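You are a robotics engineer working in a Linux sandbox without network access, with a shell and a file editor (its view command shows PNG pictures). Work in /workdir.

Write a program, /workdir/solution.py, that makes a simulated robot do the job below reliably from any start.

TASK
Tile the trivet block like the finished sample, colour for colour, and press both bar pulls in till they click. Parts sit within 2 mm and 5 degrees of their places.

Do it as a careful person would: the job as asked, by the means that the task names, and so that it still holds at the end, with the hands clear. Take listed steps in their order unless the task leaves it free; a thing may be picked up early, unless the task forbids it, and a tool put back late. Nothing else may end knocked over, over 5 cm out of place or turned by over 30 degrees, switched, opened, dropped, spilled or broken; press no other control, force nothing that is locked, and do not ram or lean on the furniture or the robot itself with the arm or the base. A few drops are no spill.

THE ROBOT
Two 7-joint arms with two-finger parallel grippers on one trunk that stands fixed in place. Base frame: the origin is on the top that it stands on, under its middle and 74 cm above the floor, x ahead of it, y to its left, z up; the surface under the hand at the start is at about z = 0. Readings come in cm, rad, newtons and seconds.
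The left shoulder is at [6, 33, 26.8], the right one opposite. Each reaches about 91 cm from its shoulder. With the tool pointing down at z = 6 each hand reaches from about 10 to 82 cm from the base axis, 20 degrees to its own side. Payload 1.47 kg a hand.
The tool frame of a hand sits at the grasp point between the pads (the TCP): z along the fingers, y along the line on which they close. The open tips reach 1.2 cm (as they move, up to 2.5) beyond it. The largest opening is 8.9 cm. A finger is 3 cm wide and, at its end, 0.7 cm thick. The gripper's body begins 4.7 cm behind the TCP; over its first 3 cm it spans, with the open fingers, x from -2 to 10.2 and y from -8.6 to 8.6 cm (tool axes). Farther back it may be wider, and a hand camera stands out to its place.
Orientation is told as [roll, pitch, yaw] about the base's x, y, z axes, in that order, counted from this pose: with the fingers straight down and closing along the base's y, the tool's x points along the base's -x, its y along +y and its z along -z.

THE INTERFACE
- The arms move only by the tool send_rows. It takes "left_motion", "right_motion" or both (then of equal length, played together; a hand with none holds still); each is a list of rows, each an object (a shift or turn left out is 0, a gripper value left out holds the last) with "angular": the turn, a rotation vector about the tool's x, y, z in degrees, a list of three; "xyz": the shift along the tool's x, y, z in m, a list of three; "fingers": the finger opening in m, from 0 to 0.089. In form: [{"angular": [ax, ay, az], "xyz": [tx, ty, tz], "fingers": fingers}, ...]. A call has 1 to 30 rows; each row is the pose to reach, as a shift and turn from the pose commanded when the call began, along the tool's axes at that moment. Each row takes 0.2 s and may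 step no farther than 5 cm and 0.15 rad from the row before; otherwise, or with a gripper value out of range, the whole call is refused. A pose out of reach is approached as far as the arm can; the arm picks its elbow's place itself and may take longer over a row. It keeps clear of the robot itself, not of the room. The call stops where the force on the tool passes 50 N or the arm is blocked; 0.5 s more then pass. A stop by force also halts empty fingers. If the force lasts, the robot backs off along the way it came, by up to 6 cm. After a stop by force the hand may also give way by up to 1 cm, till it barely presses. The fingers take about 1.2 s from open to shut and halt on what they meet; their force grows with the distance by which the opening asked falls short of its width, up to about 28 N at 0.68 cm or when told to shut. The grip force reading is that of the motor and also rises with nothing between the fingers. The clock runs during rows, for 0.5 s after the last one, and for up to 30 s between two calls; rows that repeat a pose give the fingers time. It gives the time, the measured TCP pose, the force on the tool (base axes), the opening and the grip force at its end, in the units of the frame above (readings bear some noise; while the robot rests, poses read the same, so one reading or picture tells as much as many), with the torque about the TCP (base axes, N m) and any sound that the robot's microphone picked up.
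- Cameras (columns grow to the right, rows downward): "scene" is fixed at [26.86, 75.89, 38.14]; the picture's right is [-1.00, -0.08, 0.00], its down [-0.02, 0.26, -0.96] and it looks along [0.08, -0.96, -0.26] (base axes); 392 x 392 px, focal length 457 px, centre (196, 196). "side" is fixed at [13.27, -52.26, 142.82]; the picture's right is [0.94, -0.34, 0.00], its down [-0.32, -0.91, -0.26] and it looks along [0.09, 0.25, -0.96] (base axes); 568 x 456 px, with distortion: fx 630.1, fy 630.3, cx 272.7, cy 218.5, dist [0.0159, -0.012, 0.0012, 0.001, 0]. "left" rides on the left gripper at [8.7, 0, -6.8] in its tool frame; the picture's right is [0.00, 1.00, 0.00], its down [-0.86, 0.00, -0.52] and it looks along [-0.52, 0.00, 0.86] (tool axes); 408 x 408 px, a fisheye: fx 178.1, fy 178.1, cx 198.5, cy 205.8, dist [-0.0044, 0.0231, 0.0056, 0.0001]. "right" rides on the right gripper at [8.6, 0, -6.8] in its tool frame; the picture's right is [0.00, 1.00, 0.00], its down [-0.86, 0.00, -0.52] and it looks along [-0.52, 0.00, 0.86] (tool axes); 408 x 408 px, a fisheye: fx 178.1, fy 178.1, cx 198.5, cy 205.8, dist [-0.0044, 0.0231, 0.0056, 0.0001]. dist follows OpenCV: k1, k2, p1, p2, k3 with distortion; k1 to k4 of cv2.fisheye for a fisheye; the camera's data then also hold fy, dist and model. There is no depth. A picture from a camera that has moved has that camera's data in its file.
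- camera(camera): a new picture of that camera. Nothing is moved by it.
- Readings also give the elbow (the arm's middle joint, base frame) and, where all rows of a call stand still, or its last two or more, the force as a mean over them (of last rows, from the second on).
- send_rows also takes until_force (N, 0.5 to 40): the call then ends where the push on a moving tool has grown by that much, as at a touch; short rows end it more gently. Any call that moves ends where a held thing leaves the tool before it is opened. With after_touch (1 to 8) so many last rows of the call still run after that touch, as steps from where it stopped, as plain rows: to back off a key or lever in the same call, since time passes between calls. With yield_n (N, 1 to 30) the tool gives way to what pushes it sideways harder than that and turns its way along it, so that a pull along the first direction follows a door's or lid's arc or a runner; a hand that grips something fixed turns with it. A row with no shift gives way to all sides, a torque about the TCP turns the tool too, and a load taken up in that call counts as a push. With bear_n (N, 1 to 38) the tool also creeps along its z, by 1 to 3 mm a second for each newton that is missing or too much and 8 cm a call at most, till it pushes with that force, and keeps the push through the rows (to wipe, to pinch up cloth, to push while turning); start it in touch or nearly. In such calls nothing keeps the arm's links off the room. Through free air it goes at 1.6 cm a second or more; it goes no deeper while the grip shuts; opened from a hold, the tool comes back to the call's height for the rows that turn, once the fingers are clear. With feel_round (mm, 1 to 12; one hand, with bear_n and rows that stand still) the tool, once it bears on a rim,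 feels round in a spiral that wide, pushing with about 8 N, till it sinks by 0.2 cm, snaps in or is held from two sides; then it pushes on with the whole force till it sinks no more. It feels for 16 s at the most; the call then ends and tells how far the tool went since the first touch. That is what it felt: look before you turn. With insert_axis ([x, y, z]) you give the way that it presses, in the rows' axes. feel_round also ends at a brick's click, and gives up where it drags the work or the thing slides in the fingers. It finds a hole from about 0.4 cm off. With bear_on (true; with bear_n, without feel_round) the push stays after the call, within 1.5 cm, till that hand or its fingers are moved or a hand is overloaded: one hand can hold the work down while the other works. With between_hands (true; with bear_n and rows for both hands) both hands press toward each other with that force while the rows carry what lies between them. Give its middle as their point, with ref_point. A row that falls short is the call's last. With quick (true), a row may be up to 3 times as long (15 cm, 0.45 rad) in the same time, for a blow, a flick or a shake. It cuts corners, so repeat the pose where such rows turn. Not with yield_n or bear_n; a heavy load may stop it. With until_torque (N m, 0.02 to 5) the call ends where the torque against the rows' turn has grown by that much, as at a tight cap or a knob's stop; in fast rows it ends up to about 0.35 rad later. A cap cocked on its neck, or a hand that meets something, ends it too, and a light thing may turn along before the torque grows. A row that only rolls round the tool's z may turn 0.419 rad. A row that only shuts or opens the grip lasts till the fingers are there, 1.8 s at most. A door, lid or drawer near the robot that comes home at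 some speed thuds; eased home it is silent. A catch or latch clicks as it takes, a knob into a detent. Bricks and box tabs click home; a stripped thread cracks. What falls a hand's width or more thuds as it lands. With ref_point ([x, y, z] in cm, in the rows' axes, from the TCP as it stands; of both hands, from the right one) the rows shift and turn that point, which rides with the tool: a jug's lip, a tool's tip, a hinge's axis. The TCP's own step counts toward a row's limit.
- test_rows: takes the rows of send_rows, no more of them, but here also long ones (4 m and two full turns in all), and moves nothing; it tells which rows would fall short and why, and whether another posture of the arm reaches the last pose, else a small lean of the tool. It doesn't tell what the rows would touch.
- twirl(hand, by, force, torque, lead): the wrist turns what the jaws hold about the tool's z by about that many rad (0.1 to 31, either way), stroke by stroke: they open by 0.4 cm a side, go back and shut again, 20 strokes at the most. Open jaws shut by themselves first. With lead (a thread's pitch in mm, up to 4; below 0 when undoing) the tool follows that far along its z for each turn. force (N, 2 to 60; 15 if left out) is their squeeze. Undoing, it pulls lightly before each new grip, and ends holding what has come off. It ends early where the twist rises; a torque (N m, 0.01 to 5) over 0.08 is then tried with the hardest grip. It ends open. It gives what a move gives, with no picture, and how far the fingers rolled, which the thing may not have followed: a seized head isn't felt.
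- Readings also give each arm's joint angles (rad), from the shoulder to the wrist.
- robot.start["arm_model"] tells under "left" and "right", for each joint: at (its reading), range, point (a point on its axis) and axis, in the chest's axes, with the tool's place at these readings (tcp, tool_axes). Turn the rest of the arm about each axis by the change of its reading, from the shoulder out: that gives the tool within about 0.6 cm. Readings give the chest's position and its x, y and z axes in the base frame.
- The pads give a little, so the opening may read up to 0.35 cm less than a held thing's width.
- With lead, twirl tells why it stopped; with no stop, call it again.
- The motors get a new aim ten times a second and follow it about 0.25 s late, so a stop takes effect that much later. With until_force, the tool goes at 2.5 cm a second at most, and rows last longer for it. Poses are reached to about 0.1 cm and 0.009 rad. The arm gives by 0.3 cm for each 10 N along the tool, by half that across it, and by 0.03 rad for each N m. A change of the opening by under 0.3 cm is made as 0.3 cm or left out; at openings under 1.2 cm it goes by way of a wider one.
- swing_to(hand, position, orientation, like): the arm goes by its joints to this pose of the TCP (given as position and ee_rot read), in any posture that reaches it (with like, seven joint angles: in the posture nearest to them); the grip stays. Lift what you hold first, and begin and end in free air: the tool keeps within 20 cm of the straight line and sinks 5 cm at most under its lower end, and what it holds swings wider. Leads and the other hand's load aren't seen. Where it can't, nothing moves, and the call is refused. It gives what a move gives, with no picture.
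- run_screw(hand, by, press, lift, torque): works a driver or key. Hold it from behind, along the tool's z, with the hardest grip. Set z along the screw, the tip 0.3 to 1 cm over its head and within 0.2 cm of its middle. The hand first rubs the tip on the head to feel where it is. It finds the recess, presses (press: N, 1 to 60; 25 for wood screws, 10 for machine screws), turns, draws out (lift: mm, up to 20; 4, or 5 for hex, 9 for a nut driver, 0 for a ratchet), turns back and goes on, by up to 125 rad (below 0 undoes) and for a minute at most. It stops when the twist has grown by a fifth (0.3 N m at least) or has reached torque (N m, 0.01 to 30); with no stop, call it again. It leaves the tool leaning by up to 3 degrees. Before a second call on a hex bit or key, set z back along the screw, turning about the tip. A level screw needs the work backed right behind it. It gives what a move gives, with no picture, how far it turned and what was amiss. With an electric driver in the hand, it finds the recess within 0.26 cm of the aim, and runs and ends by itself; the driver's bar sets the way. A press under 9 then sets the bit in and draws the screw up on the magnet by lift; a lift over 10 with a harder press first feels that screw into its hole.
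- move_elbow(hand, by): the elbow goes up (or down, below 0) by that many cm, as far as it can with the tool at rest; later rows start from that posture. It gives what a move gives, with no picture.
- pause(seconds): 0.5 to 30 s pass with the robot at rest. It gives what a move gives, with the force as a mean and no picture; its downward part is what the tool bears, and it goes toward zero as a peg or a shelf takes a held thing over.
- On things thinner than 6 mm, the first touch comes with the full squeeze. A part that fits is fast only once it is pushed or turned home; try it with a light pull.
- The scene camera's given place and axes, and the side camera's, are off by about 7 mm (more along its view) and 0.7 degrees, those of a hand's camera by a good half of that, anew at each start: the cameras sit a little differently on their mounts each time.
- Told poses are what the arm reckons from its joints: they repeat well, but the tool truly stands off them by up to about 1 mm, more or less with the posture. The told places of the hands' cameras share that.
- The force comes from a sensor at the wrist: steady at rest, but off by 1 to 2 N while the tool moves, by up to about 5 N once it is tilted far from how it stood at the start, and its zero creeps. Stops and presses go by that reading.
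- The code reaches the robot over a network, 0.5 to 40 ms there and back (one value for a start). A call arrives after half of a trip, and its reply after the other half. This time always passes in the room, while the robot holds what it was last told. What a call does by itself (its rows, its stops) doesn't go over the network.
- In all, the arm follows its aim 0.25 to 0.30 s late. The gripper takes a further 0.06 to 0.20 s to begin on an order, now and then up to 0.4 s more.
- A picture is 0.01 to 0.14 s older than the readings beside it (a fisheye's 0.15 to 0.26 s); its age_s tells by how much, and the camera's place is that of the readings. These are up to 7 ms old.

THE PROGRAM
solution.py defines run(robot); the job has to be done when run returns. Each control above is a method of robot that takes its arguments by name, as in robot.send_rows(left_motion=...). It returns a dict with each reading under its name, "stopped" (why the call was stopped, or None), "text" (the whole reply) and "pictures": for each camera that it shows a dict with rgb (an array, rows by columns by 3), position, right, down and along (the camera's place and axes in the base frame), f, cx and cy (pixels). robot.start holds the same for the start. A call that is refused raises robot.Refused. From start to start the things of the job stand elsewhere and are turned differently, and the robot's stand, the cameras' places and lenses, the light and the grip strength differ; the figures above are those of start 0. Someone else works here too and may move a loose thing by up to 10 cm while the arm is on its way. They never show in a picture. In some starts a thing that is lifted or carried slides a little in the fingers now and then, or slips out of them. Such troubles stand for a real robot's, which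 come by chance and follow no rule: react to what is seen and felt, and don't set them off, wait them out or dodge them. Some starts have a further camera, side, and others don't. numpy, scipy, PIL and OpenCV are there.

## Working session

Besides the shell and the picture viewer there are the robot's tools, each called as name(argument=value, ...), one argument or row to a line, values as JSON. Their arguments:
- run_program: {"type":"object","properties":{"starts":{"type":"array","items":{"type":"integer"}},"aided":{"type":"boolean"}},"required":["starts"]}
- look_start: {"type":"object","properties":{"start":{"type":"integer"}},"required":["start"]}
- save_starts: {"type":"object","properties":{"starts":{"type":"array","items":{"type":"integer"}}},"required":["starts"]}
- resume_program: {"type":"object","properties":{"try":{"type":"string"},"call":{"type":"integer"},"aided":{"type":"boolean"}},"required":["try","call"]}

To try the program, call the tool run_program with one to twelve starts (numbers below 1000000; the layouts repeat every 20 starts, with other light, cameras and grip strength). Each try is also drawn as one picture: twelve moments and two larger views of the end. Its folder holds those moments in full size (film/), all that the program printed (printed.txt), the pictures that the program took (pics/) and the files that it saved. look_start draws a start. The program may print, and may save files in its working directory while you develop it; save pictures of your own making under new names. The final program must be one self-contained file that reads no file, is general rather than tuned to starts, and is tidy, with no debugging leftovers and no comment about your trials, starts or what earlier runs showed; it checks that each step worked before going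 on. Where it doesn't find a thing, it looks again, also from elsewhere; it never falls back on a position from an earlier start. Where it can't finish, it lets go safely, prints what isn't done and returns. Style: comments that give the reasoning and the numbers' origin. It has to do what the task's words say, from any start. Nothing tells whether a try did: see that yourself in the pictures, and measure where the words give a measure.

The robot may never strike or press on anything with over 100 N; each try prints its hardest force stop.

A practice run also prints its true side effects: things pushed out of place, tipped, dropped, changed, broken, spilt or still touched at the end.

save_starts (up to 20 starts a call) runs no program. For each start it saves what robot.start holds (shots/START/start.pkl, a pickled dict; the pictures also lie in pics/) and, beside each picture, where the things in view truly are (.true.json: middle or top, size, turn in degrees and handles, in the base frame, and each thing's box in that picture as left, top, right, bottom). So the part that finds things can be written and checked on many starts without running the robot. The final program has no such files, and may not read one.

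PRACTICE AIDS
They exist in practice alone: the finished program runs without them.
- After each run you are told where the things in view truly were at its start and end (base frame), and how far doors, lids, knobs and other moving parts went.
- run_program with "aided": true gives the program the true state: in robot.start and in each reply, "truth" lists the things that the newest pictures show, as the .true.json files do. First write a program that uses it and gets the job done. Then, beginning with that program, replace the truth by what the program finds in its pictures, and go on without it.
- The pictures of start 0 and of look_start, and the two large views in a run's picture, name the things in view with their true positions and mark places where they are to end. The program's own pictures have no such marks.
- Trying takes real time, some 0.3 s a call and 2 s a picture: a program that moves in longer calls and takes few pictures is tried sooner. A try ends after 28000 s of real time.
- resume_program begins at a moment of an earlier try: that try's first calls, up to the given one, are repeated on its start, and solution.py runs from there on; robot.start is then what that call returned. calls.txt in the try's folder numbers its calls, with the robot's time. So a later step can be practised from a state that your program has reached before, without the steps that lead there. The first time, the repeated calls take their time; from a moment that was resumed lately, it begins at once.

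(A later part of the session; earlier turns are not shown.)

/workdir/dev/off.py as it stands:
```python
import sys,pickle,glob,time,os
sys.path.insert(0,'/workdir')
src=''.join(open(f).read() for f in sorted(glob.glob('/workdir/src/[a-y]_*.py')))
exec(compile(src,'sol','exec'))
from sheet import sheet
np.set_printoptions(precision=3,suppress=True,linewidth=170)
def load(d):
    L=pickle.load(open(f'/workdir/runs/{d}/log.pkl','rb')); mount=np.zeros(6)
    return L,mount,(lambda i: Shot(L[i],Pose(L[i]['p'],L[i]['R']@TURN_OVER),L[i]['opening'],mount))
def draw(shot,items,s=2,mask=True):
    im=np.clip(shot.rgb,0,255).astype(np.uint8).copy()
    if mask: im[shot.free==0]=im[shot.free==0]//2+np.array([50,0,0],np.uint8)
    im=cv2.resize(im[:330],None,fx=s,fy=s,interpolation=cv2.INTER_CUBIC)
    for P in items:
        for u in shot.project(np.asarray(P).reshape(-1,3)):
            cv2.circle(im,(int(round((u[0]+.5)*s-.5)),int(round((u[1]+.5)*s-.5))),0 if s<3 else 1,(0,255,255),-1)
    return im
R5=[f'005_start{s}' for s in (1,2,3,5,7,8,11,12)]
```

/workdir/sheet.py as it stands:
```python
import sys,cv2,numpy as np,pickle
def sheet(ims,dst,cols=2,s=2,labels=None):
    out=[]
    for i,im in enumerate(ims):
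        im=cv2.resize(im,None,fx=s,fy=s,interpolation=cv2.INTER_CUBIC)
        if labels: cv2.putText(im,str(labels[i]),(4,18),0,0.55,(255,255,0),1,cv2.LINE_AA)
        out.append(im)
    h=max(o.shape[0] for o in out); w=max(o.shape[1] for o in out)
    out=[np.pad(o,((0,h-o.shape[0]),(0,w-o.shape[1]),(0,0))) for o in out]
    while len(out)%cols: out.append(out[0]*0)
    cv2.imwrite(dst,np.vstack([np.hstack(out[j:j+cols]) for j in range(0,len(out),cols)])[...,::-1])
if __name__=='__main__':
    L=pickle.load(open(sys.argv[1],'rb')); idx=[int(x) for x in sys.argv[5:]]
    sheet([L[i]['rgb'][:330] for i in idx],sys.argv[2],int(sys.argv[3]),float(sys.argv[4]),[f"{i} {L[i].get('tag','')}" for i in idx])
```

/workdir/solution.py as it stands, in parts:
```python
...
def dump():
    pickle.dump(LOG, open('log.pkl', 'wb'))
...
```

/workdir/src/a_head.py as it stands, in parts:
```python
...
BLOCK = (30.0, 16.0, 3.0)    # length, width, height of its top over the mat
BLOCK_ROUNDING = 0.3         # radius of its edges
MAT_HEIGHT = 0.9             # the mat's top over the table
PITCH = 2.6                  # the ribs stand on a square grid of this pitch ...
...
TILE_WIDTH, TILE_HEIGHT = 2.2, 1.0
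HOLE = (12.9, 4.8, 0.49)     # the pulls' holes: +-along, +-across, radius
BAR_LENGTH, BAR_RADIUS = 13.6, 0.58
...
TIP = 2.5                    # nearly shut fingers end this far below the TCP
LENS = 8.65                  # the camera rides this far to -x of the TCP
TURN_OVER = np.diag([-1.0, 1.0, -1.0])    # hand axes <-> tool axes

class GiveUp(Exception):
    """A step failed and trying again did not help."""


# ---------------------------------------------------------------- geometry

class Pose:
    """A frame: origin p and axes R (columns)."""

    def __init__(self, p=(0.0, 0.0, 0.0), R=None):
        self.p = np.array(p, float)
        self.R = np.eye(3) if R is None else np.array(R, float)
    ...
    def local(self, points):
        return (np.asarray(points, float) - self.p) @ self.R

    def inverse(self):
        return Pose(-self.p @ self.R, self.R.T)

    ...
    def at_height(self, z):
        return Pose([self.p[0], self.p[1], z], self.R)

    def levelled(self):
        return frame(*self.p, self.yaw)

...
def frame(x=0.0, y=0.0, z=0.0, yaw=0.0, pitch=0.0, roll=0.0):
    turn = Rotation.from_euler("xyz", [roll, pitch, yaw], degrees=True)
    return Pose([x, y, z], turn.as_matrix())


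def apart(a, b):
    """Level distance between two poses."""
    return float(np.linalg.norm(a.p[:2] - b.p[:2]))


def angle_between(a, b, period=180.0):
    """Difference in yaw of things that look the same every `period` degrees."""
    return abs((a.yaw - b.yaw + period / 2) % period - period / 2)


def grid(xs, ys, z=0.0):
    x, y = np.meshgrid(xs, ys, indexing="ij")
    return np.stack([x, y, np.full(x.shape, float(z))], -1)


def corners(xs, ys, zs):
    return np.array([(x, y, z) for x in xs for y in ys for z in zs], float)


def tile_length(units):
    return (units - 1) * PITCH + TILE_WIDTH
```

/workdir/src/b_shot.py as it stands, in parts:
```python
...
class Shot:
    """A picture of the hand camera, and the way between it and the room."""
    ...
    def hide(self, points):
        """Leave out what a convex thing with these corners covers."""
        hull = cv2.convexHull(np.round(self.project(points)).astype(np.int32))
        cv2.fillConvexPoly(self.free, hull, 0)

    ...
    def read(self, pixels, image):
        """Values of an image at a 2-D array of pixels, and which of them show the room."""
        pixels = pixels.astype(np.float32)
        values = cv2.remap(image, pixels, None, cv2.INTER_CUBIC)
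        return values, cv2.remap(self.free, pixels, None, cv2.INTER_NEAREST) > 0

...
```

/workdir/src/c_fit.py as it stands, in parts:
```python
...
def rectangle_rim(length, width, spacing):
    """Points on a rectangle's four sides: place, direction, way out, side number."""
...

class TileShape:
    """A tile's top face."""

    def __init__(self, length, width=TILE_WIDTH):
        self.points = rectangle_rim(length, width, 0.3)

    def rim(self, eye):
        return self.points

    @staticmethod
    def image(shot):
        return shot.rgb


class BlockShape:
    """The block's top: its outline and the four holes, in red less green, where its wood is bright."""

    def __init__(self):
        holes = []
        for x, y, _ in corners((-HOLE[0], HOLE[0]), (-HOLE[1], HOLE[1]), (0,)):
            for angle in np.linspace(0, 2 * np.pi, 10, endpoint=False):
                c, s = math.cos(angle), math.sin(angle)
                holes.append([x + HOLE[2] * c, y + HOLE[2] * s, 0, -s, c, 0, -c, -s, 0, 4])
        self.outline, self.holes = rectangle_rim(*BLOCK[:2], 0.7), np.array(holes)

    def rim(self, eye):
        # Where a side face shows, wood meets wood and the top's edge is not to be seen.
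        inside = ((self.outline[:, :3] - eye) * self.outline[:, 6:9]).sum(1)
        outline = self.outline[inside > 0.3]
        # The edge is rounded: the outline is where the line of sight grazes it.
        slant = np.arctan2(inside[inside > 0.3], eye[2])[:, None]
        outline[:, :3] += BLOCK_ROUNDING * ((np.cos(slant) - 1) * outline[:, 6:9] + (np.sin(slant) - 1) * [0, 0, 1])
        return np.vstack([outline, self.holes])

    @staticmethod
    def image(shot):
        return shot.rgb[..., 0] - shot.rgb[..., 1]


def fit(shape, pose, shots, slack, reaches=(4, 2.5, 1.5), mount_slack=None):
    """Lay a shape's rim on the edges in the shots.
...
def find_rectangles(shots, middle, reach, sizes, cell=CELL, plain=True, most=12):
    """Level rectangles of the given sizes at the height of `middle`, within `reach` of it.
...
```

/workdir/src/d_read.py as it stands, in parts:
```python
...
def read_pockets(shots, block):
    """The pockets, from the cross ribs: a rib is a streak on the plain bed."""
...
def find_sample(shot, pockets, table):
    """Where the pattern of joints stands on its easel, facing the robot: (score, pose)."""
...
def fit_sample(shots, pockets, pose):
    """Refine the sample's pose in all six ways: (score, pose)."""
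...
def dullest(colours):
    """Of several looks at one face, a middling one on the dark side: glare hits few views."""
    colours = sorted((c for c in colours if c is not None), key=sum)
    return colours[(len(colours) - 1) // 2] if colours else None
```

```bash
cd /workdir && python3 - <<'E'
s=open('src/c_fit.py').read()
a=s.index("        # Where a side face shows, wood"); b=s.index("    @staticmethod\n    def image(shot):\n        return shot.rgb[..., 0]")
s=s[:a]+'''        # Where a side face shows, wood meets wood and the top's edge is not to be seen.
        face_hidden = ((self.outline[:, :3] - eye) * self.outline[:, 6:9]).sum(1) > 0.3
        return np.vstack([self.outline[face_hidden], self.holes])

'''+s[b:]
a=s.index("class TileShape"); b=s.index("class BlockShape")
s=s[:a]+'''class TileShape:
    """A tile's outline; its pose is that of its top face."""

    def __init__(self, length):
        self.top = rectangle_rim(length, TILE_WIDTH, 0.3)

    def rim(self, eye):
        # Over a side face that shows, the bevel glints; the face's lower edge is the cleaner one.
        rim, sight = self.top.copy(), eye - self.top[:, :3]
        face_angle = TILE_HEIGHT * (sight * rim[:, 6:9]).sum(1) / (sight * sight).sum(1)
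        rim[face_angle > 0.02, 2] -= TILE_HEIGHT    # 0.02 rad are 3.5 pixels
        return rim

    @staticmethod
    def image(shot):
        return shot.rgb


class BarShape:
    """A pull's bar, in blue over red, where steel stands out from wood whatever it mirrors."""

    @staticmethod
    def rim(eye):
        toward = np.array([0.0, *eye[1:]]) / np.linalg.norm(eye[1:])
        along = np.array([1.0, 0.0, 0.0])
        beside = np.cross(toward, along)
        parts = []
        for side, way in enumerate((1, -1)):
            # An end's outline is the near half of its circle, or the far half if its face shows.
            half = -toward if way * eye[0] > BAR_LENGTH / 2 else toward
            for angle in np.linspace(-0.6, 0.6, 7):
                point = way * BAR_LENGTH / 2 * along + BAR_RADIUS * (math.cos(angle) * half + math.sin(angle) * beside)
                parts.append([*point, *beside, *(way * along), side])
            for x in np.linspace(-0.47, 0.47, 30) * BAR_LENGTH:
                parts.append([*(x * along + way * BAR_RADIUS * beside), *along, *(way * beside), side + 2])
        return np.array(parts)

    @staticmethod
    def image(shot):
        return 80 * np.minimum(np.log((shot.rgb[..., 2] + 10) / (shot.rgb[..., 0] + 10)), -0.2)


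'''+s[b:]
open('src/c_fit.py','w').write(s)
s=open('src/a_head.py').read()
s=s.replace("BLOCK_ROUNDING = 0.3         # radius of its edges\n","")
open('src/a_head.py','w').write(s)
E
cat runs/006_start1/printed.txt | cut -c1-200 | tail -22
cat > dev/o8.py <<'E'
from off import *
for d in R5:
    L,mount,S=load(d); m,p,R=pickle.load(open(f'/workdir/v/cal_{d}.pkl','rb')); mount[:]=m; b=Pose(p,R); t0=time.time()
    H=find_rectangles([S(i) for i in (0,1,2,3,8,9)],np.array([33,-22,5.55]),24,[(13.6,1.16)],plain=False,most=4)
    print(d,[(round(h[0],2),b.local(h[2].p)[:2].round(2).tolist(),round(h[2].yaw)) for h in H],round(time.time()-t0,1))
L,mount,S=load('003_start0'); mount[:]=[0.156,0.319,-0.161,0.008,-0.006,0.002]
ims=[]
for i in (15,16,18,20,22,26):
    s=S(i); 
    if i==26: ps=[frame(27.5,-34.9,7.05,0)]
    elif i<17: ps=[frame(42,-30.5,5.55,-90),frame(42,-13.5,5.55,-90)]
    else: ps=[s.hand*frame(0,0,-1.5)]
    o=[]
    for q in ps:
        f,sup=fit(BarShape(),q,[s],(.3,.3,0,0,0,2)); print(i,f.p-q.p,round(f.yaw-q.yaw,2),{k:round(float(v),2) for k,v in sup.items()}); o.append(f(BarShape.rim(f.local(s.eye.p))[:,:3]))
    im=draw(s,o,3,False)[:,480:760]; g=cv2.resize(np.clip(BarShape.image(s)*2.5+255,0,255).astype(np.uint8)[:330],None,fx=3,fy=3)[:,480:760]
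    ims+=[im]+([np.dstack([g]*3)] if i==15 else [])
sheet(ims,'/workdir/v/a.png',7,1)
E
cd dev && python3 o8.py
```

```text
start [24.8  11.34  7.05] el [34.71, -30.0, 34.0] q [3.061, -1.323, -1.567, 2.077, -1.351, 1.452, 0.419]
right hand would fall short: row 1 (row 1: joint 1 at its end (1 is at the shoulder); short by 2.9 cm and 0.0 rad; another posture of the arm reaches the last pose) ['stopped', 'text', 'right hand wou
elbow [24.77 11.26  7.06] el [34.41, -30.1, 35.4] q [3.06, -1.271, -1.592, 2.082, -1.316, 1.405, 0.41]
['left_elbow: [-9.8, 51.51, 43.89]', 'right_elbow: [34.41, -30.1, 35.4]']
right hand would fall short: row 1 (row 1: joint 1 at its end (1 is at the shoulder); short by 2.9 cm and 0.0 rad; another posture of the arm reaches the last pose)
elbow [24.78 11.27  7.07] el [34.41, -30.1, 35.4] q [3.06, -1.271, -1.592, 2.082, -1.316, 1.407, 0.41]
['left_elbow: [-9.8, 51.51, 43.89]', 'right_elbow: [34.41, -30.1, 35.4]']
right hand would fall short: row 1 (row 1: joint 1 at its end (1 is at the shoulder); short by 2.9 cm and 0.0 rad; another posture of the arm reaches the last pose)
mid [24.3  -4.97 11.05] el [30.58, -47.11, 35.81] q [2.443, -1.307, -1.304, 2.571, -1.208, 1.489, 0.323]
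mid up [24.37 -4.94 10.99] el [7.81, -36.92, 56.3] q [1.431, -0.281, -0.454, 2.679, -0.185, 0.726, -0.436]
left [24.31 11.51 10.99] el [8.39, -22.09, 54.4] q [1.513, 0.213, -0.34, 2.155, 0.096, 0.792, -0.457]
left low [24.4  11.45  4.94] el [8.9, -18.8, 52.82] q [1.473, 0.337, -0.295, 2.192, 0.162, 0.634, -0.504]
near [ 21.85 -28.43  10.99] el [-13.2, -52.61, 38.2] q [0.693, -1.325, -0.571, 3.161, -0.574, 1.306, -0.867]
near low [ 21.84 -28.41   8.01] el [-5.78, -60.32, 27.3] q [1.004, -1.635, -1.103, 3.161, -1.103, 1.623, -0.552]
left [24.43 11.51 11.08] el [30.01, -29.69, 44.11] q [3.061, -0.925, -1.658, 2.079, -1.019, 1.211, 0.297]
005_start1 [(0.32, [-16.56, -0.87], -89), (0.31, [9.12, -0.38], -180), (0.3, [8.63, 14.62], -89), (0.3, [-8.65, 14.5], -89)] 2.8
005_start2 [(0.32, [8.61, 14.55], -89), (0.3, [-9.78, 0.86], -176), (0.29, [-8.67, 14.43], -89), (0.28, [-2.88, 27.07], -93)] 2.7
005_start3 [(0.31, [4.24, 26.52], -87), (0.29, [-8.75, 14.55], -89), (0.29, [-9.86, 0.87], -174), (0.28, [8.65, 14.63], -89)] 2.5
005_start5 [(0.32, [-17.04, -1.08], -91), (0.32, [0.31, 25.99], -95), (0.31, [-17.04, -3.0], -93), (0.31, [-8.6, 14.5], -89)] 2.7
005_start7 [(0.31, [-17.01, -1.4], -95), (0.29, [9.16, -0.35], -180), (0.28, [-2.45, 26.12], -95), (0.28, [-8.64, 14.51], -89)] 2.6
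005_start8 [(0.29, [-2.14, -2.14], -89), (0.29, [9.28, -0.23], -180), (0.29, [-9.79, 0.82], -176), (0.28, [8.61, 14.53], -89)] 2.7
005_start11 [(0.3, [8.61, 14.55], -91), (0.3, [2.59, -2.05], -89), (0.29, [-2.21, -2.2], -89), (0.29, [-4.06, 25.87], -99)] 2.8
005_start12 [(0.31, [-8.79, 14.41], -89), (0.3, [2.1, 26.58], -99), (0.3, [2.49, -2.11], -89), (0.28, [-2.79, -2.07], -89)] 2.8
15 [ 0.098 -0.235  0.   ] 0.22 {0: 0.0, 1: 1.0, 2: 0.67, 3: 0.77}
15 [0.025 0.167 0.   ] 0.69 {0: 1.0, 2: 0.77, 3: 1.0}
16 [-0.01  0.    0.  ] -0.58 {1: 0.0, 2: 0.53, 3: 0.6}
16 [0.001 0.293 0.   ] 0.48 {0: 1.0, 2: 1.0, 3: 0.86}
18 [-0.044 -0.183 -0.001] 0.06 {1: 0.29, 2: 1.0, 3: 0.0}
20 [0.251 0.055 0.001] 0.0 {1: 0.71, 2: 1.0, 3: 0.62}
22 [ 0.167  0.081 -0.001] 0.71 {1: 0.43, 2: 1.0, 3: 0.62}
26 [0.191 0.052 0.   ] -0.0 {0: 1.0, 1: 1.0, 2: 0.8, 3: 0.77}
```

View /workdir/v/a.png

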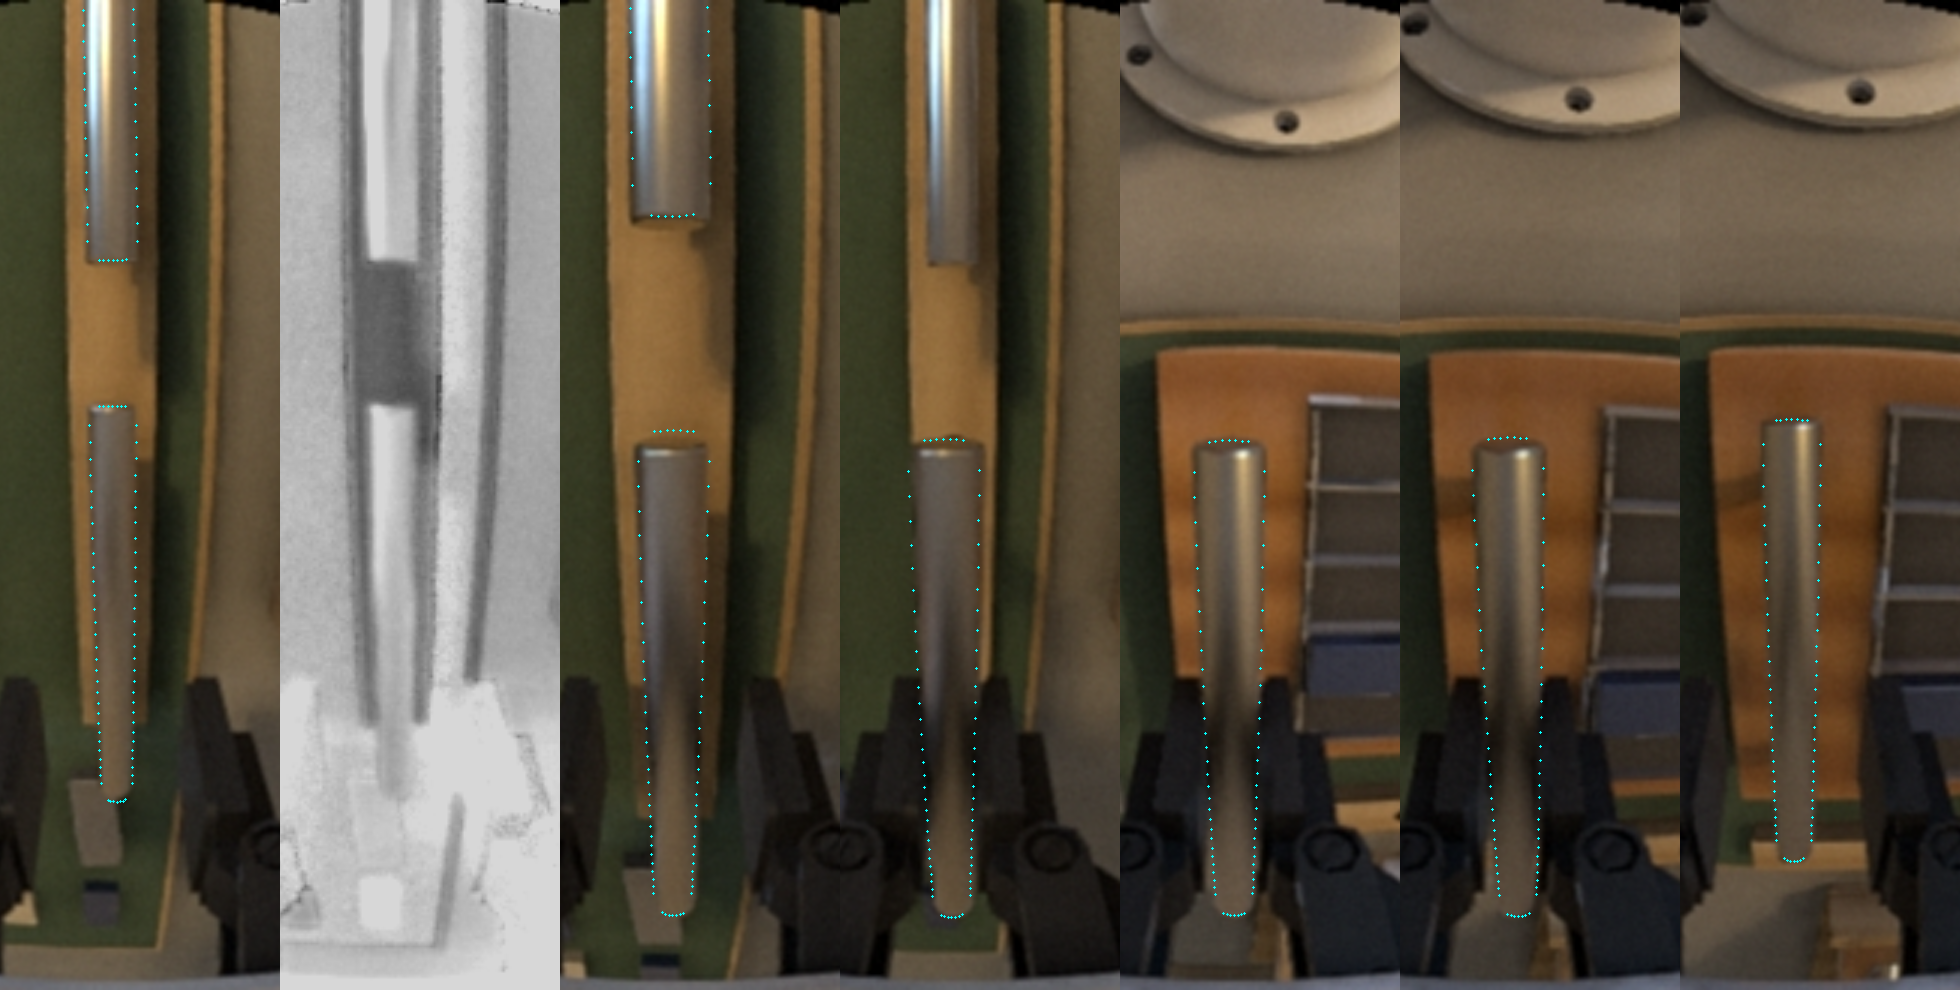

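```bash
cd /workdir && python3 - <<'E'
s=open('src/c_fit.py').read()
s=s.replace('''            # An end's outline is the near half of its circle, or the far half if its face shows.
            half = -toward if way * eye[0] > BAR_LENGTH / 2 else toward
''','''            # An end face mirrors the wood, so the bar seems to end at that face's upper arc.
''').replace("math.cos(angle) * half +","math.cos(angle) * toward +")
open('src/c_fit.py','w').write(s)
s=open('src/a_head.py').read()
s=s.replace('''class GiveUp(Exception):
    """A step failed and trying again did not help."""
''','''class GiveUp(Exception):
    """A step failed and trying again did not help."""


class Setback(Exception):
    """A step failed in a way that a new look and a new try may mend."""


class Slipped(Setback):
    """What the hand held is gone."""
''')
open('src/a_head.py','w').write(s)
E
cat > src/e_arm.py <<'E'


# ---------------------------------------------------------------- the arm

class Arm:
    """Moves one hand by poses in the base frame.

    Rows count from the commanded pose, but they are worked out from the measured
    one, so each call also takes out the error that the one before left."""

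    def __init__(self, robot, side):
        self.robot, self.side = robot, side
        self.mount = np.zeros(6)
        self.holding = None    # width of what is in the fingers
        self.note(robot.start)

    def note(self, reply):
        roll, pitch, yaw = np.degrees(reply[self.side + "_ee_rot"])
        self.angles = np.array([wrist_yaw(yaw), pitch, roll])
        self.pose = frame(*reply[self.side + "_position"], *self.angles)
        self.opening = reply[self.side + "_opening"]
        self.elbow = reply[self.side + "_elbow"]
        self.stopped = reply.get("stopped")
        self.text = reply.get("text") or ""
        if self.holding and (self.opening < self.holding - 0.4 or "left the tool" in (self.stopped or "")):
            self.holding = None
            raise Slipped("it slipped out of the fingers")

    def send(self, poses, opening=None, **options):
        rows = []
        for pose in poses:
            step = self.pose.inverse() * pose
            rows.append({"xyz": (TURN_OVER @ step.p / 100).tolist(),
                         "angular": (TURN_OVER @ Rotation.from_matrix(step.R).as_rotvec(degrees=True)).tolist()})
            if opening is not None:
                rows[-1]["fingers"] = opening / 100
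        self.note(self.robot.send_rows(**{self.side + "_motion": rows}, **options))

    def follow(self, *targets, opening=None, step=4.0, rest=0, **options):
        """Go through the targets on straight lines, `step` cm to a row, then stand for `rest` rows."""
        poses, start = [], np.concatenate([self.pose.p, self.angles])
        for target in targets:
            roll, pitch, yaw = Rotation.from_matrix(target.R).as_euler("xyz", degrees=True)
            end = np.array([*target.p, wrist_yaw(yaw), pitch, roll])
            way = end - start
            count = max(1, math.ceil(np.linalg.norm(way[:3]) / step), math.ceil(np.abs(way[3:]).sum() / 7))
            poses += [frame(*(start + way * k / count)) for k in range(1, count + 1)]
            start = end
        poses += poses[-1:] * rest
        while poses:
            self.send(poses[:30], opening, **options)
            poses = poses[30:]
            if self.stopped or (poses and np.linalg.norm(poses[0].p - self.pose.p) > 4.9):
                break

    def move(self, *targets, opening=None, step=4.0):
        """Go through free air and make sure of having arrived.

        A picture is up to 0.26 s old, so the hand rests two rows longer."""
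        self.follow(*targets, opening=opening, step=step, rest=2)
        for _ in range(2):
            if self.stopped:
                raise Setback("the arm was stopped on its way")
            if self.is_at(targets[-1], 0.6):
                return
            self.follow(targets[-1], rest=2)
        raise Setback("the arm does not reach there")

    def is_at(self, target, within):
        off = self.pose.inverse() * target
        return np.linalg.norm(off.p) < within and Rotation.from_matrix(off.R).magnitude() < within / 12

    def trim(self, target, within=0.07):
        """Work the joints' play of about 0.1 cm out of a pose."""
        for _ in range(3):
            if not self.is_at(target, within):
                self.follow(target, rest=1)

    def touch(self, target, force=3.0, step=0.15):
        """Creep toward a pose; True if something was met before it.

        At 0.15 cm a row the arm's lag of 0.3 s adds only a few newtons."""
        self.follow(target, step=step, until_force=force)
        return bool(self.stopped)

    def fingers(self, opening):
        self.holding = None
        self.send([self.pose], opening)

    def grip(self, width):
        """Shut on a thing of this width; False if something else, or nothing, is in the fingers."""
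        # The full squeeze comes 0.7 cm under the width; pads give by up to 0.35 cm.
        self.fingers(width - 0.9 if width > 2.1 else 0.0)
        if width - 0.35 < self.opening < width + 0.2:
            self.holding = width
        return bool(self.holding)

    def look(self):
        reply = self.robot.camera(camera=self.side)
        return Shot(reply["pictures"][self.side], self.pose, self.opening, self.mount)

    def raise_elbow(self):
        self.note(self.robot.move_elbow(hand=self.side, by=30))


def wrist_yaw(yaw):
    """The same yaw, counted within the wrist's range, which ends near +90 degrees."""
    return 90 - (90 - yaw) % 360


def handy(pose, period=180):
    """Of a thing's look-alike poses the one for which the camera points away from the easel and the robot."""
    turns = round((-80 - pose.yaw) / period)
    return pose * frame(yaw=turns * period)


def camera_over(point, z, yaw):
    """The upright hand pose at height z that has the camera straight over a point."""
    return frame(point[0], point[1], z, yaw) * frame(LENS)


def tip_reach(opening):
    """How far the fingertips end below the TCP: they swing up as they open."""
    return float(np.interp(opening, [3.2, 4.4, 6.5, 8.9], [TIP, 2.38, 2.0, 1.2]))
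E
cat > src/f_job.py <<'E'


# ---------------------------------------------------------------- the job

WIDE = 8.8                   # fingers out of the camera's way
GRIP_DEPTH = 0.45            # fingertips under a tile's top: they stay just over the ribs
TILE_IN_HAND = frame(z=GRIP_DEPTH - TIP)
BAR_IN_HAND = frame(z=-1.5)  # the bar lies 1 cm up the pads
CARRY = 5.7                  # TCP over the block: a held tile clears laid tiles and racked pulls
LOOKOUTS = [(38, -20), (38, 0), (38, -40), (50, -20), (28, -20)]    # spread over the right arm's reach


class Tile:
    def __init__(self, units, pose, colour):
        self.units, self.length = units, tile_length(units)
        self.pose = pose        # of its top face, where it was last seen or left
        self.colour = colour
        self.shape = TileShape(self.length)
        self.period = 90 if units == 1 else 180

    def footprint(self):
        return self.pose, self.length, TILE_WIDTH


def colour_distance(a, b):
    """Light and shade change brightness far more than hue, so hue weighs more."""
    difference = a - b
    return math.hypot(difference.mean(), 2.5 * np.linalg.norm(difference - difference.mean()))


def clearance(points, footprints):
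    """The least level distance from the points to the rectangles; below 0 inside one."""
    least = np.inf
    for pose, length, width in footprints:
        outside = np.abs(pose.levelled().local(points)[..., :2]) - [length / 2, width / 2]
        distance = np.linalg.norm(np.maximum(outside, 0), axis=-1) + np.minimum(outside.max(-1), 0)
        least = min(least, distance.min())
    return least


def area(pose, length, width):
    return pose(grid(np.linspace(-0.5, 0.5, 13) * length, np.linspace(-0.5, 0.5, 5) * width))


def well_seen(support, least=0.45, mean=0.75):
    return len(support) == 4 and min(support.values()) >= least and np.mean(list(support.values())) >= mean


class Job:
    def __init__(self, robot):
        self.robot = robot
        self.arm = Arm(robot, "right")
        self.block = None
        self.pockets, self.tiles = [], []
        self.pulls = []         # poses of the pulls that are still in the rack
        self.pulls_home = 0
        self.survey = []        # shots of the whole place
        self.spare_places = []  # places on the mat that tiles have stood on

    @property
    def mat(self):
        return self.block.p[2] - BLOCK[2]

    def height(self, over_block):
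        return self.block.p[2] + over_block

    def loose_tiles(self, but=None):
        return [p.tile for p in self.pockets if not p.filled and p.tile is not but]

    def obstacles(self, but=None):
        """Footprints of all that stands on the mat."""
        rack = [(pull, BAR_LENGTH + 3.5, 2.6) for pull in self.pulls]
        return [(self.block, *BLOCK[:2])] + rack + [tile.footprint() for tile in self.loose_tiles(but)]

    # ---- getting about

    def go(self, target, opening=None, step=4.0, via=()):
        """Up, across and down.  If the arm's posture falls short, mend that and go again."""
        arm = self.arm
        for mended in (False, True):
            level = max(target.p[2], self.height(CARRY) if self.block else 0)
            route = [arm.pose.at_height(level)] if arm.pose.p[2] < level - 0.5 else []
            route += [pose.at_height(level) for pose in via]
            route += [target.at_height(level)] if target.p[2] < level - 0.5 else []
            try:
                return arm.move(*route, target, opening=opening, step=step)
            except Setback as setback:
                if mended or isinstance(setback, Slipped):
                    raise
                self.mend_posture()

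    def mend_posture(self):
        """Near the shoulder the elbow swings out and stays there, which cuts the reach to the left.

        It can be raised again where the arm is half stretched."""
        arm = self.arm
        level = max(arm.pose.p[2], 14.0)
        arm.follow(arm.pose.at_height(level), frame(32, -12, level, -90))
        arm.raise_elbow()

    def look_from(self, pose, opening=WIDE):
        self.go(pose, opening)
        return self.arm.look()

    def look_over(self, x, y, z, turn=0.0):
        """A shot from over a point of the block's frame, the TCP z over the block."""
        return self.look_from(camera_over(self.block([x, y, 0]), self.height(z), self.block.yaw + turn))

    def looks(self, views):
        """Shots from those of the hand poses that the arm reaches."""
        shots = []
        for pose in views:
            try:
                shots.append(self.look_from(pose))
            except Setback:
                continue
        return shots

    def over_block(self, x, y, z, turn=0.0):
        return camera_over(self.block([x, y, 0]), self.height(z), self.block.yaw + turn)

    def feel_height(self, pose, slack):
        """The height of the surface at a pose, by the shut fingertips; None if there is none within `slack`."""
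        hand = pose * frame(z=TIP)
        self.arm.move(hand * frame(z=slack), opening=0.0)
        touched = self.arm.touch(hand * frame(z=-slack), force=4.0)
        return self.arm.pose.p[2] - TIP if touched else None

    # ---- first looks

    def park_left_arm(self):
        left = Arm(self.robot, "left")
        left.follow(frame(30, 42, max(left.pose.p[2], 30)))    # ahead of its own shoulder

    def find_block(self, height):
        """The block's rough pose, from high up."""
        for x, y in LOOKOUTS:
            for shot in self.looks([frame(x, y, 25)]):
                hits = find_rectangles([shot], np.array([x - 5, y, height]), 36, [BLOCK[:2]], 0.3, False, 3)
                for _, _, pose in hits:
                    pose, support = fit(BlockShape(), pose, [shot], (1, 1, 1, 2, 2, 3), (5, 3, 2))
                    if len(support) == 5 and min(support.values()) > 0.5:
                        self.survey.append(shot)
                        return handy(pose.levelled().at_height(height))
        raise GiveUp("the block was not found")

    def calibrate(self):
        """Fit the camera's mount and the block's pose together.

        Turning the hand turns the mount's error with it, which tells the two
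        apart.  Height is the one thing that this leaves open, so it is felt."""
        self.block = self.find_block(MAT_HEIGHT + BLOCK[2])
        shots = self.looks([self.over_block(*view) for view in (
            (0, 4, 11, 90), (0, -3, 9, 90), (0, 4, 9, -90), (-8, 0, 13), (-5, 3, 8), (5, -2, 9))])
        if len(shots) < 4:
            raise GiveUp("the block is out of the arm's reach")
        self.survey += shots
        mount_slack = (0.4, 0.4, 0.4, 0.6, 0.6, 0.6)
        self.block, _ = fit(BlockShape(), self.block, shots, (1, 1, 0, 0, 0, 3), (10, 6, 3), mount_slack)
        margin = self.block * frame(-HOLE[0], yaw=0)
        self.go(margin.at_height(self.height(CARRY)), 0.0)
        top = self.feel_height(margin, 1.2)
        if top is None:
            raise GiveUp("the block's top was not felt where it was seen")
        self.block, support = fit(BlockShape(), self.block.at_height(top), shots,
                                  (1, 1, 0, 0, 0, 3), (4, 2, 2), mount_slack)
        if min(support.values(), default=0) < 0.7:
            raise Setback("the pictures of the block do not agree")
        self.pockets = read_pockets(shots, self.block)
        if not self.pockets or max(pocket.units for pocket in self.pockets) > 4:
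            raise Setback("the block's ribs could not be read")

    def read_sample(self):
        """The colour over each pocket, from three sides, since the glaze glares."""
        table = self.mat - MAT_HEIGHT
        lookouts = [frame(x + 5, y, 25, pitch=-25) for x, y in LOOKOUTS]
        for lookout in lookouts:
            for shot in self.looks([lookout]):
                score, pose = find_sample(shot, self.pockets, table)
                if score < 0.25:
                    continue
                x, y, z = pose.p
                shots = self.looks([frame(x - 10, y + side, z + 14, pitch=-33) for side in (-10, 0, 10)])
                score, pose = fit_sample(shots or [shot], self.pockets, pose)
                for pocket in self.pockets:
                    face = pose * pocket.place.at_height(0)
                    pocket.colour = dullest(s.colour(face, tile_length(pocket.units)) for s in shots + [shot])
                if score > 0.35 and all(pocket.colour is not None for pocket in self.pockets):
                    self.sample = pose
                    return
        raise GiveUp("the sample was not found")

    def take_stock(self):
        """Find the loose tiles beside the block and give each pocket the one of its length and colour."""
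        lengths = sorted({pocket.units for pocket in self.pockets})
        sizes = [(tile_length(units), TILE_WIDTH) for units in lengths]
        shots, hits = [], []
        for places in ([(22, 3), (33, 8), (-22, 8), (-33, 3)], [(-42, 6), (-28, -4), (0, 14), (28, 15), (42, 6)]):
            for shot in self.looks([self.over_block(x, y, 13) for x, y in places]):
                shots.append(shot)
                below = shot.eye.at_height(self.mat + TILE_HEIGHT).p
                for score, k, pose in find_rectangles([shot], below, 17, sizes):
                    if score > 0.12 and clearance(area(pose, *sizes[k]), [(self.block, *BLOCK[:2])]) > -0.3:
                        pose, support = fit(TileShape(sizes[k][0]), pose, [shot], (0.3, 0.3, 0, 0, 0, 4), (2.5, 1.5))
                        if well_seen(support):
                            hits.append((score + np.mean(list(support.values())), lengths[k], pose))
            tiles = []
            for _, units, pose in sorted(hits, key=lambda hit: -hit[0]):
                length = tile_length(units)
                if clearance(area(pose, length, TILE_WIDTH), [tile.footprint() for tile in tiles]) > -0.4:
                    near = [shot for shot in shots if apart(shot.eye, pose) < 20]
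                    colour = dullest(shot.colour(pose, length) for shot in near)
                    if colour is not None:
                        tiles.append(Tile(units, pose, colour))
            if self.match(tiles):
                self.spare_places = [pocket.tile.pose for pocket in self.pockets]
                return
        raise Setback("the loose tiles do not match the sample")

    def match(self, tiles):
        """Pair pockets and tiles.  The easel stands in other light, so one tint for all is allowed."""
        if len(tiles) < len(self.pockets):
            return False
        tint = np.zeros(3)
        for _ in range(3):
            cost = np.array([[colour_distance(pocket.colour + tint, tile.colour) if tile.units == pocket.units else 9.0
                              for tile in tiles] for pocket in self.pockets])
            rows, columns = linear_sum_assignment(cost ** 2)
            tint = np.median([tiles[c].colour - self.pockets[r].colour for r, c in zip(rows, columns)], 0)
        for r, c in zip(rows, columns):
            self.pockets[r].tile = tiles[c]
        self.match_cost = cost[rows, columns]
        return cost[rows, columns].max() < 0.5    # two different glazes are 0.6 or more apart

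    def check_block(self, shot):
        """Follow the block if the shot shows that it is no longer where it was."""
        seen, support = fit(BlockShape(), self.block, [shot], (0.2, 0.2, 0, 0, 0, 0.5), (4, 2))
        here = self.block.local(shot.hand.p)
        if np.mean(list(support.values()) or [0]) > 0.6 and np.linalg.norm(seen(here) - shot.hand.p) < 0.3:
            # A close look also holds this posture's error of about 0.1 cm, but is itself no better: take the mean.
            return frame(*(seen.p + self.block.p) / 2, (seen.yaw + self.block.yaw) / 2)
        return None

    def find_block_again(self):
        """Measure the block anew; what is laid in it goes with it."""
        before = self.block
        for searched in (False, True):
            shots = self.looks([self.over_block(*view) for view in ((-8, 0, 13), (3, 0, 11))])
            if shots:
                pose, support = fit(BlockShape(), self.block, shots, (1, 1, 0, 0, 0, 3), (8, 4, 2))
                if len(support) == 5 and min(support.values()) > 0.5:
                    self.block = pose
                    break
            if searched:
                raise GiveUp("the block was lost")
            self.block = self.find_block(before.p[2])
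        if angle_between(self.block, before, 360) > 90:
            self.block = self.block * frame(yaw=180)
        for pocket in self.pockets:
            if pocket.filled:
                pocket.tile.pose = self.block * pocket.place

    # ---- tiles

    def sight(self, tile):
        """Look straight down on a tile, where no side face blurs its outline; search for it if it is gone."""
        pose = handy(tile.pose, tile.period)
        shot = self.look_from(camera_over(pose.p, max(self.height(CARRY), pose.p[2] + 7), pose.yaw), 3.8)
        seen, support = fit(tile.shape, pose, [shot], (0.3, 0.3, 0, 0, 0, 3), (5, 2.5, 1.5))
        if well_seen(support) and pose.tilt < 3:
            tile.pose = seen
            return shot
        return None

    def search(self, tile):
        raise GiveUp("search not written")

    def pick(self, tile):
        """Grip a tile and lift it.  Gives its pose in the hand."""
        arm = self.arm
        hand = handy(tile.pose, tile.period) * TILE_IN_HAND.inverse()
        opening = 3.8
        self.go(hand * frame(z=1.2), opening)
        arm.trim(hand * frame(z=1.2), 0.12)
        if arm.touch(hand, force=4.0, step=0.3) or not arm.is_at(hand, 0.3):
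            raise Setback("the fingers did not get down beside it")
        gripped_at = arm.pose
        if not arm.grip(TILE_WIDTH):
            arm.fingers(opening)
            raise Setback("the fingers did not shut on it")
        held = gripped_at.inverse() * handy(tile.pose, tile.period)
        return frame(held.p[0], 0, held.p[2])    # the pads centre it and square it up

    def measure_held(self, tile, held, shot):
        """Where the tile is in the fingers now, or None.  It can only slide along the pads."""
        best = (0.0, None)
        for slide in (0.0, *np.arange(0.25, 1.8, 0.25), *-np.arange(0.25, 1.8, 0.25)):
            pose, support = fit(tile.shape, shot.hand * held * frame(slide), [shot], (0.2, 0.05, 0.1, 0, 2, 0), (3, 1.5))
            score = support.get(0, 0) + support.get(1, 0) - 0.3 * abs(slide)
            if score > best[0]:
                best = (score, shot.hand.inverse() * pose)
            if slide == 0 and score > 1.5:
                break
        return best[1] if best[0] >= 1.0 else None

    def place(self, tile, held, pocket):
        """Carry a tile to its pocket, lower it by touch and let go."""
        arm = self.arm
        # It travels along a row of laid tiles or along its own: fallen there, it can be gripped again.
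        lane = pocket.place.p[1] - (PITCH if pocket.row % 2 else 0)
        start = self.block.local(arm.pose.p)[0]
        via = [self.block * frame(x, lane) for x in (start, pocket.place.p[0])]
        hover = frame(z=1.45)    # the tile's underside 0.45 cm over its neighbours
        self.go(hover * self.block * pocket.place * held.inverse(), step=2.5, via=via)
        shot = arm.look()
        seen = self.measure_held(tile, held, shot)
        if seen is None:
            raise Setback("it is not clear how it lies in the fingers")
        shot.hide((shot.hand * seen)(corners((-tile.length / 2 - 0.2, tile.length / 2 + 0.2), (-1.3, 1.3), (0, -1.1))))
        block = self.check_block(shot)
        if block is None:
            self.find_block_again()
            raise Setback("the block was not where it had been")
        slide = seen.p[0] - held.p[0]
        held = frame(held.p[0] + (slide if abs(slide) > 0.15 else slide / 2), 0, held.p[2])
        hand = block * pocket.place * held.inverse()
        arm.trim(hover * hand)
        arm.touch(frame(z=-0.4) * hand)
        tile.pose = self.block * pocket.place
        self.let_go()

    def let_go(self):
        self.arm.fingers(self.arm.opening + 0.8)
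        self.arm.move(frame(z=1.5) * self.arm.pose)

    def lay(self, pocket):
        tile = pocket.tile
        for _ in range(3):
            try:
                if self.sight(tile) is None:
                    self.search(tile)
                held = self.pick(tile)
                self.place(tile, held, pocket)
                top = self.feel_height(self.block * pocket.place, 0.9)
                shot = self.sight(tile)
                dbg('laid', top - self.height(1), shot is not None, (self.block * pocket.place).local(tile.pose.p))
                pocket.filled = True
                return
            except Setback as setback:
                print(f"{pocket}: {setback}")

    def do(self):
        self.park_left_arm()
        self.calibrate()
        self.read_sample()
        self.take_stock()
        for pocket in sorted(self.pockets, key=lambda pocket: (pocket.row % 2, pocket.row)):
            self.lay(pocket)


def run(robot):
    job = Job(robot)
    job.do()
E
cat > dev/shim.py <<'E'


# ======== development shim (not part of the program) ========
import pickle as _pk, builtins as _bi, traceback as _tb, time as _time
np.set_printoptions(precision=2, suppress=True, linewidth=200)
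_LOG, _OUT, _ST = [], open('dbg.txt', 'w'), {'t': 0, 'truth': None, 'arm': None, 'tag': ''}
def dbg(*a):
    _bi.print('%6.1f' % _ST['t'], *[('%.2f' % x if isinstance(x, (float, np.floating)) else '(%s y%.1f t%.1f)' % (x.p, x.yaw, x.tilt) if isinstance(x, Pose) else {k: round(float(v), 2) for k, v in x.items()} if isinstance(x, dict) else x) for x in a], file=_OUT, flush=True)
def print(*a):
    dbg('PRINT', *a); _bi.print(*a)
def truth_near(p, units=None):
    N = {1: 'square tile', 2: 'short tile', 3: 'medium tile', 4: 'long tile'}
    T = [t for t in _ST['truth'] or [] if 'tile' in t['name'] and (units is None or t['name'] == N[units])]
    return min(T, key=lambda t: np.linalg.norm(np.array(t['centre']) + [0, 0, .5] - p)) if T else None
def terr(pose, units):
    t = truth_near(pose.p, units)
    return 'err %s dyaw %.1f tilt %s' % (pose.p - np.array(t['centre']) - [0, 0, .5], (pose.yaw - t['yaw'] + 45) % 90 - 45, t['tilt']) if t else ''
class _Proxy:
    def __init__(s, r): s._r = r; s.start = r.start; s.Refused = r.Refused; s.n = 0; _ST['truth'] = r.start.get('truth')
    def __getattr__(s, k):
        def f(**kw):
            r = getattr(s._r, k)(**kw); s.n += 1; _ST['n'] = s.n
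            _ST['t'] = r.get('t', _ST['t']); _ST['truth'] = r.get('truth', _ST['truth'])
            if 'right_force' in r: _ST['f'] = r['right_force']
            heard = [l for l in r['text'].split('\n') if 'heard' in l]
            if heard: dbg('   HEARD', heard, [x for x in r if 'hear' in x or 'sound' in x])
            if r.get('stopped') and 'changed by as much' not in r['stopped']: dbg('   STOPPED', r['stopped'][:160])
            return r
        return f
_look = Arm.look
def _look2(self):
    reply = self.robot.camera(camera=self.side); pic = dict(reply['pictures'][self.side])
    pic.update(p=self.pose.p.copy(), R=self.pose.R @ TURN_OVER, opening=self.opening, mount=self.mount.copy(), t=_ST['t'], call=_ST['n'],
               tag='/'.join(f.name for f in _tb.extract_stack()[:-1] if f.name in Job.__dict__ and f.name not in ('do', 'look_from', 'looks')), reply={'truth': reply.get('truth')})
    if _ST.get('job') and _ST['job'].block: pic['block'] = (_ST['job'].block.p, _ST['job'].block.R)
    _LOG.append(pic)
    shot = Shot(reply['pictures'][self.side], self.pose, self.opening, self.mount); shot.index = len(_LOG) - 1
    return shot
Arm.look = _look2
def after(cls, name, note):
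    old = getattr(cls, name)
    def new(self, *a, **k):
        try: r = old(self, *a, **k)
        except (Setback, GiveUp) as e:
            dbg('  ', name, 'raised', repr(e)); raise
        note(self, r, *a, **k); return r
    setattr(cls, name, new)
def before(cls, name, note):
    old = getattr(cls, name)
    def new(self, *a, **k):
        note(self, *a, **k); return old(self, *a, **k)
    setattr(cls, name, new)
_run = run
before(Job, '__init__', lambda s, r: _ST.update(job=s))
def run(robot):
    t0 = _time.process_time()
    try: (globals().get('experiment') or _run)(_Proxy(robot))
    except Exception:
        dbg(_tb.format_exc()); _bi.print(_tb.format_exc()[-700:])
    finally:
        dbg('END calls', _ST.get('n'), 'pics', len(_LOG), 'cpu', _time.process_time() - t0)
        _pk.dump(_LOG, open('log.pkl', 'wb'))
E
cat > dev/notes.py <<'E'
after(Job, 'calibrate', lambda s, r: dbg('block', s.block, s.arm.mount * [1, 1, 1, 57, 57, 57], [int(p.units) for p in s.pockets], [(t['centre'], t['yaw']) for t in _ST['truth'] or [] if 'block' in t['name']]))
after(Job, 'read_sample', lambda s, r: dbg('sample', s.sample))
after(Job, 'match', lambda s, r, tiles: dbg('match', r, len(tiles), getattr(s, 'match_cost', None)))
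before(Job, 'lay', lambda s, p: dbg('---', str(p), np.exp(p.colour).round(), np.exp(p.tile.colour).round(), p.tile.pose, 'call', _ST['n']))
after(Job, 'sight', lambda s, r, t: dbg('   sight', r is not None, len(_LOG) - 1, t.pose, terr(t.pose, t.units)))
after(Job, 'pick', lambda s, r, t: dbg('   pick', r, s.arm.opening, terr(s.arm.pose * r, t.units)))
after(Job, 'measure_held', lambda s, r, t, h, sh: dbg('   held', sh.index, r, terr(sh.hand * r, t.units) if r else '', 'prior', terr(sh.hand * h, t.units)))
after(Job, 'check_block', lambda s, r, sh: dbg('   blockcheck', r and 2 * (r(s.block.local(sh.hand.p)) - sh.hand.p)[:2], r and 2 * (r.yaw - s.block.yaw)))
before(Job, 'let_go', lambda s: dbg('   let_go', s.arm.pose, 'over block', s.arm.pose.p[2] - s.block.p[2], _ST['f']))
before(Job, 'mend_posture', lambda s: dbg('   mend', s.arm.pose, s.arm.elbow))
E
cat > mk.sh <<'E'
#!/bin/bash
# mk.sh [extra dev files]: program + shim ; mk.sh final: program alone
cd /workdir
if [ "$1" = final ]; then cat src/[a-y]_*.py > solution.py; else cat src/[a-y]_*.py dev/shim.py dev/notes.py "$@" > solution.py; fi
python3 -c "compile(open('/workdir/solution.py').read(),'s','exec')"
E
chmod +x mk.sh && ./mk.sh
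```

```text
(no output)
```

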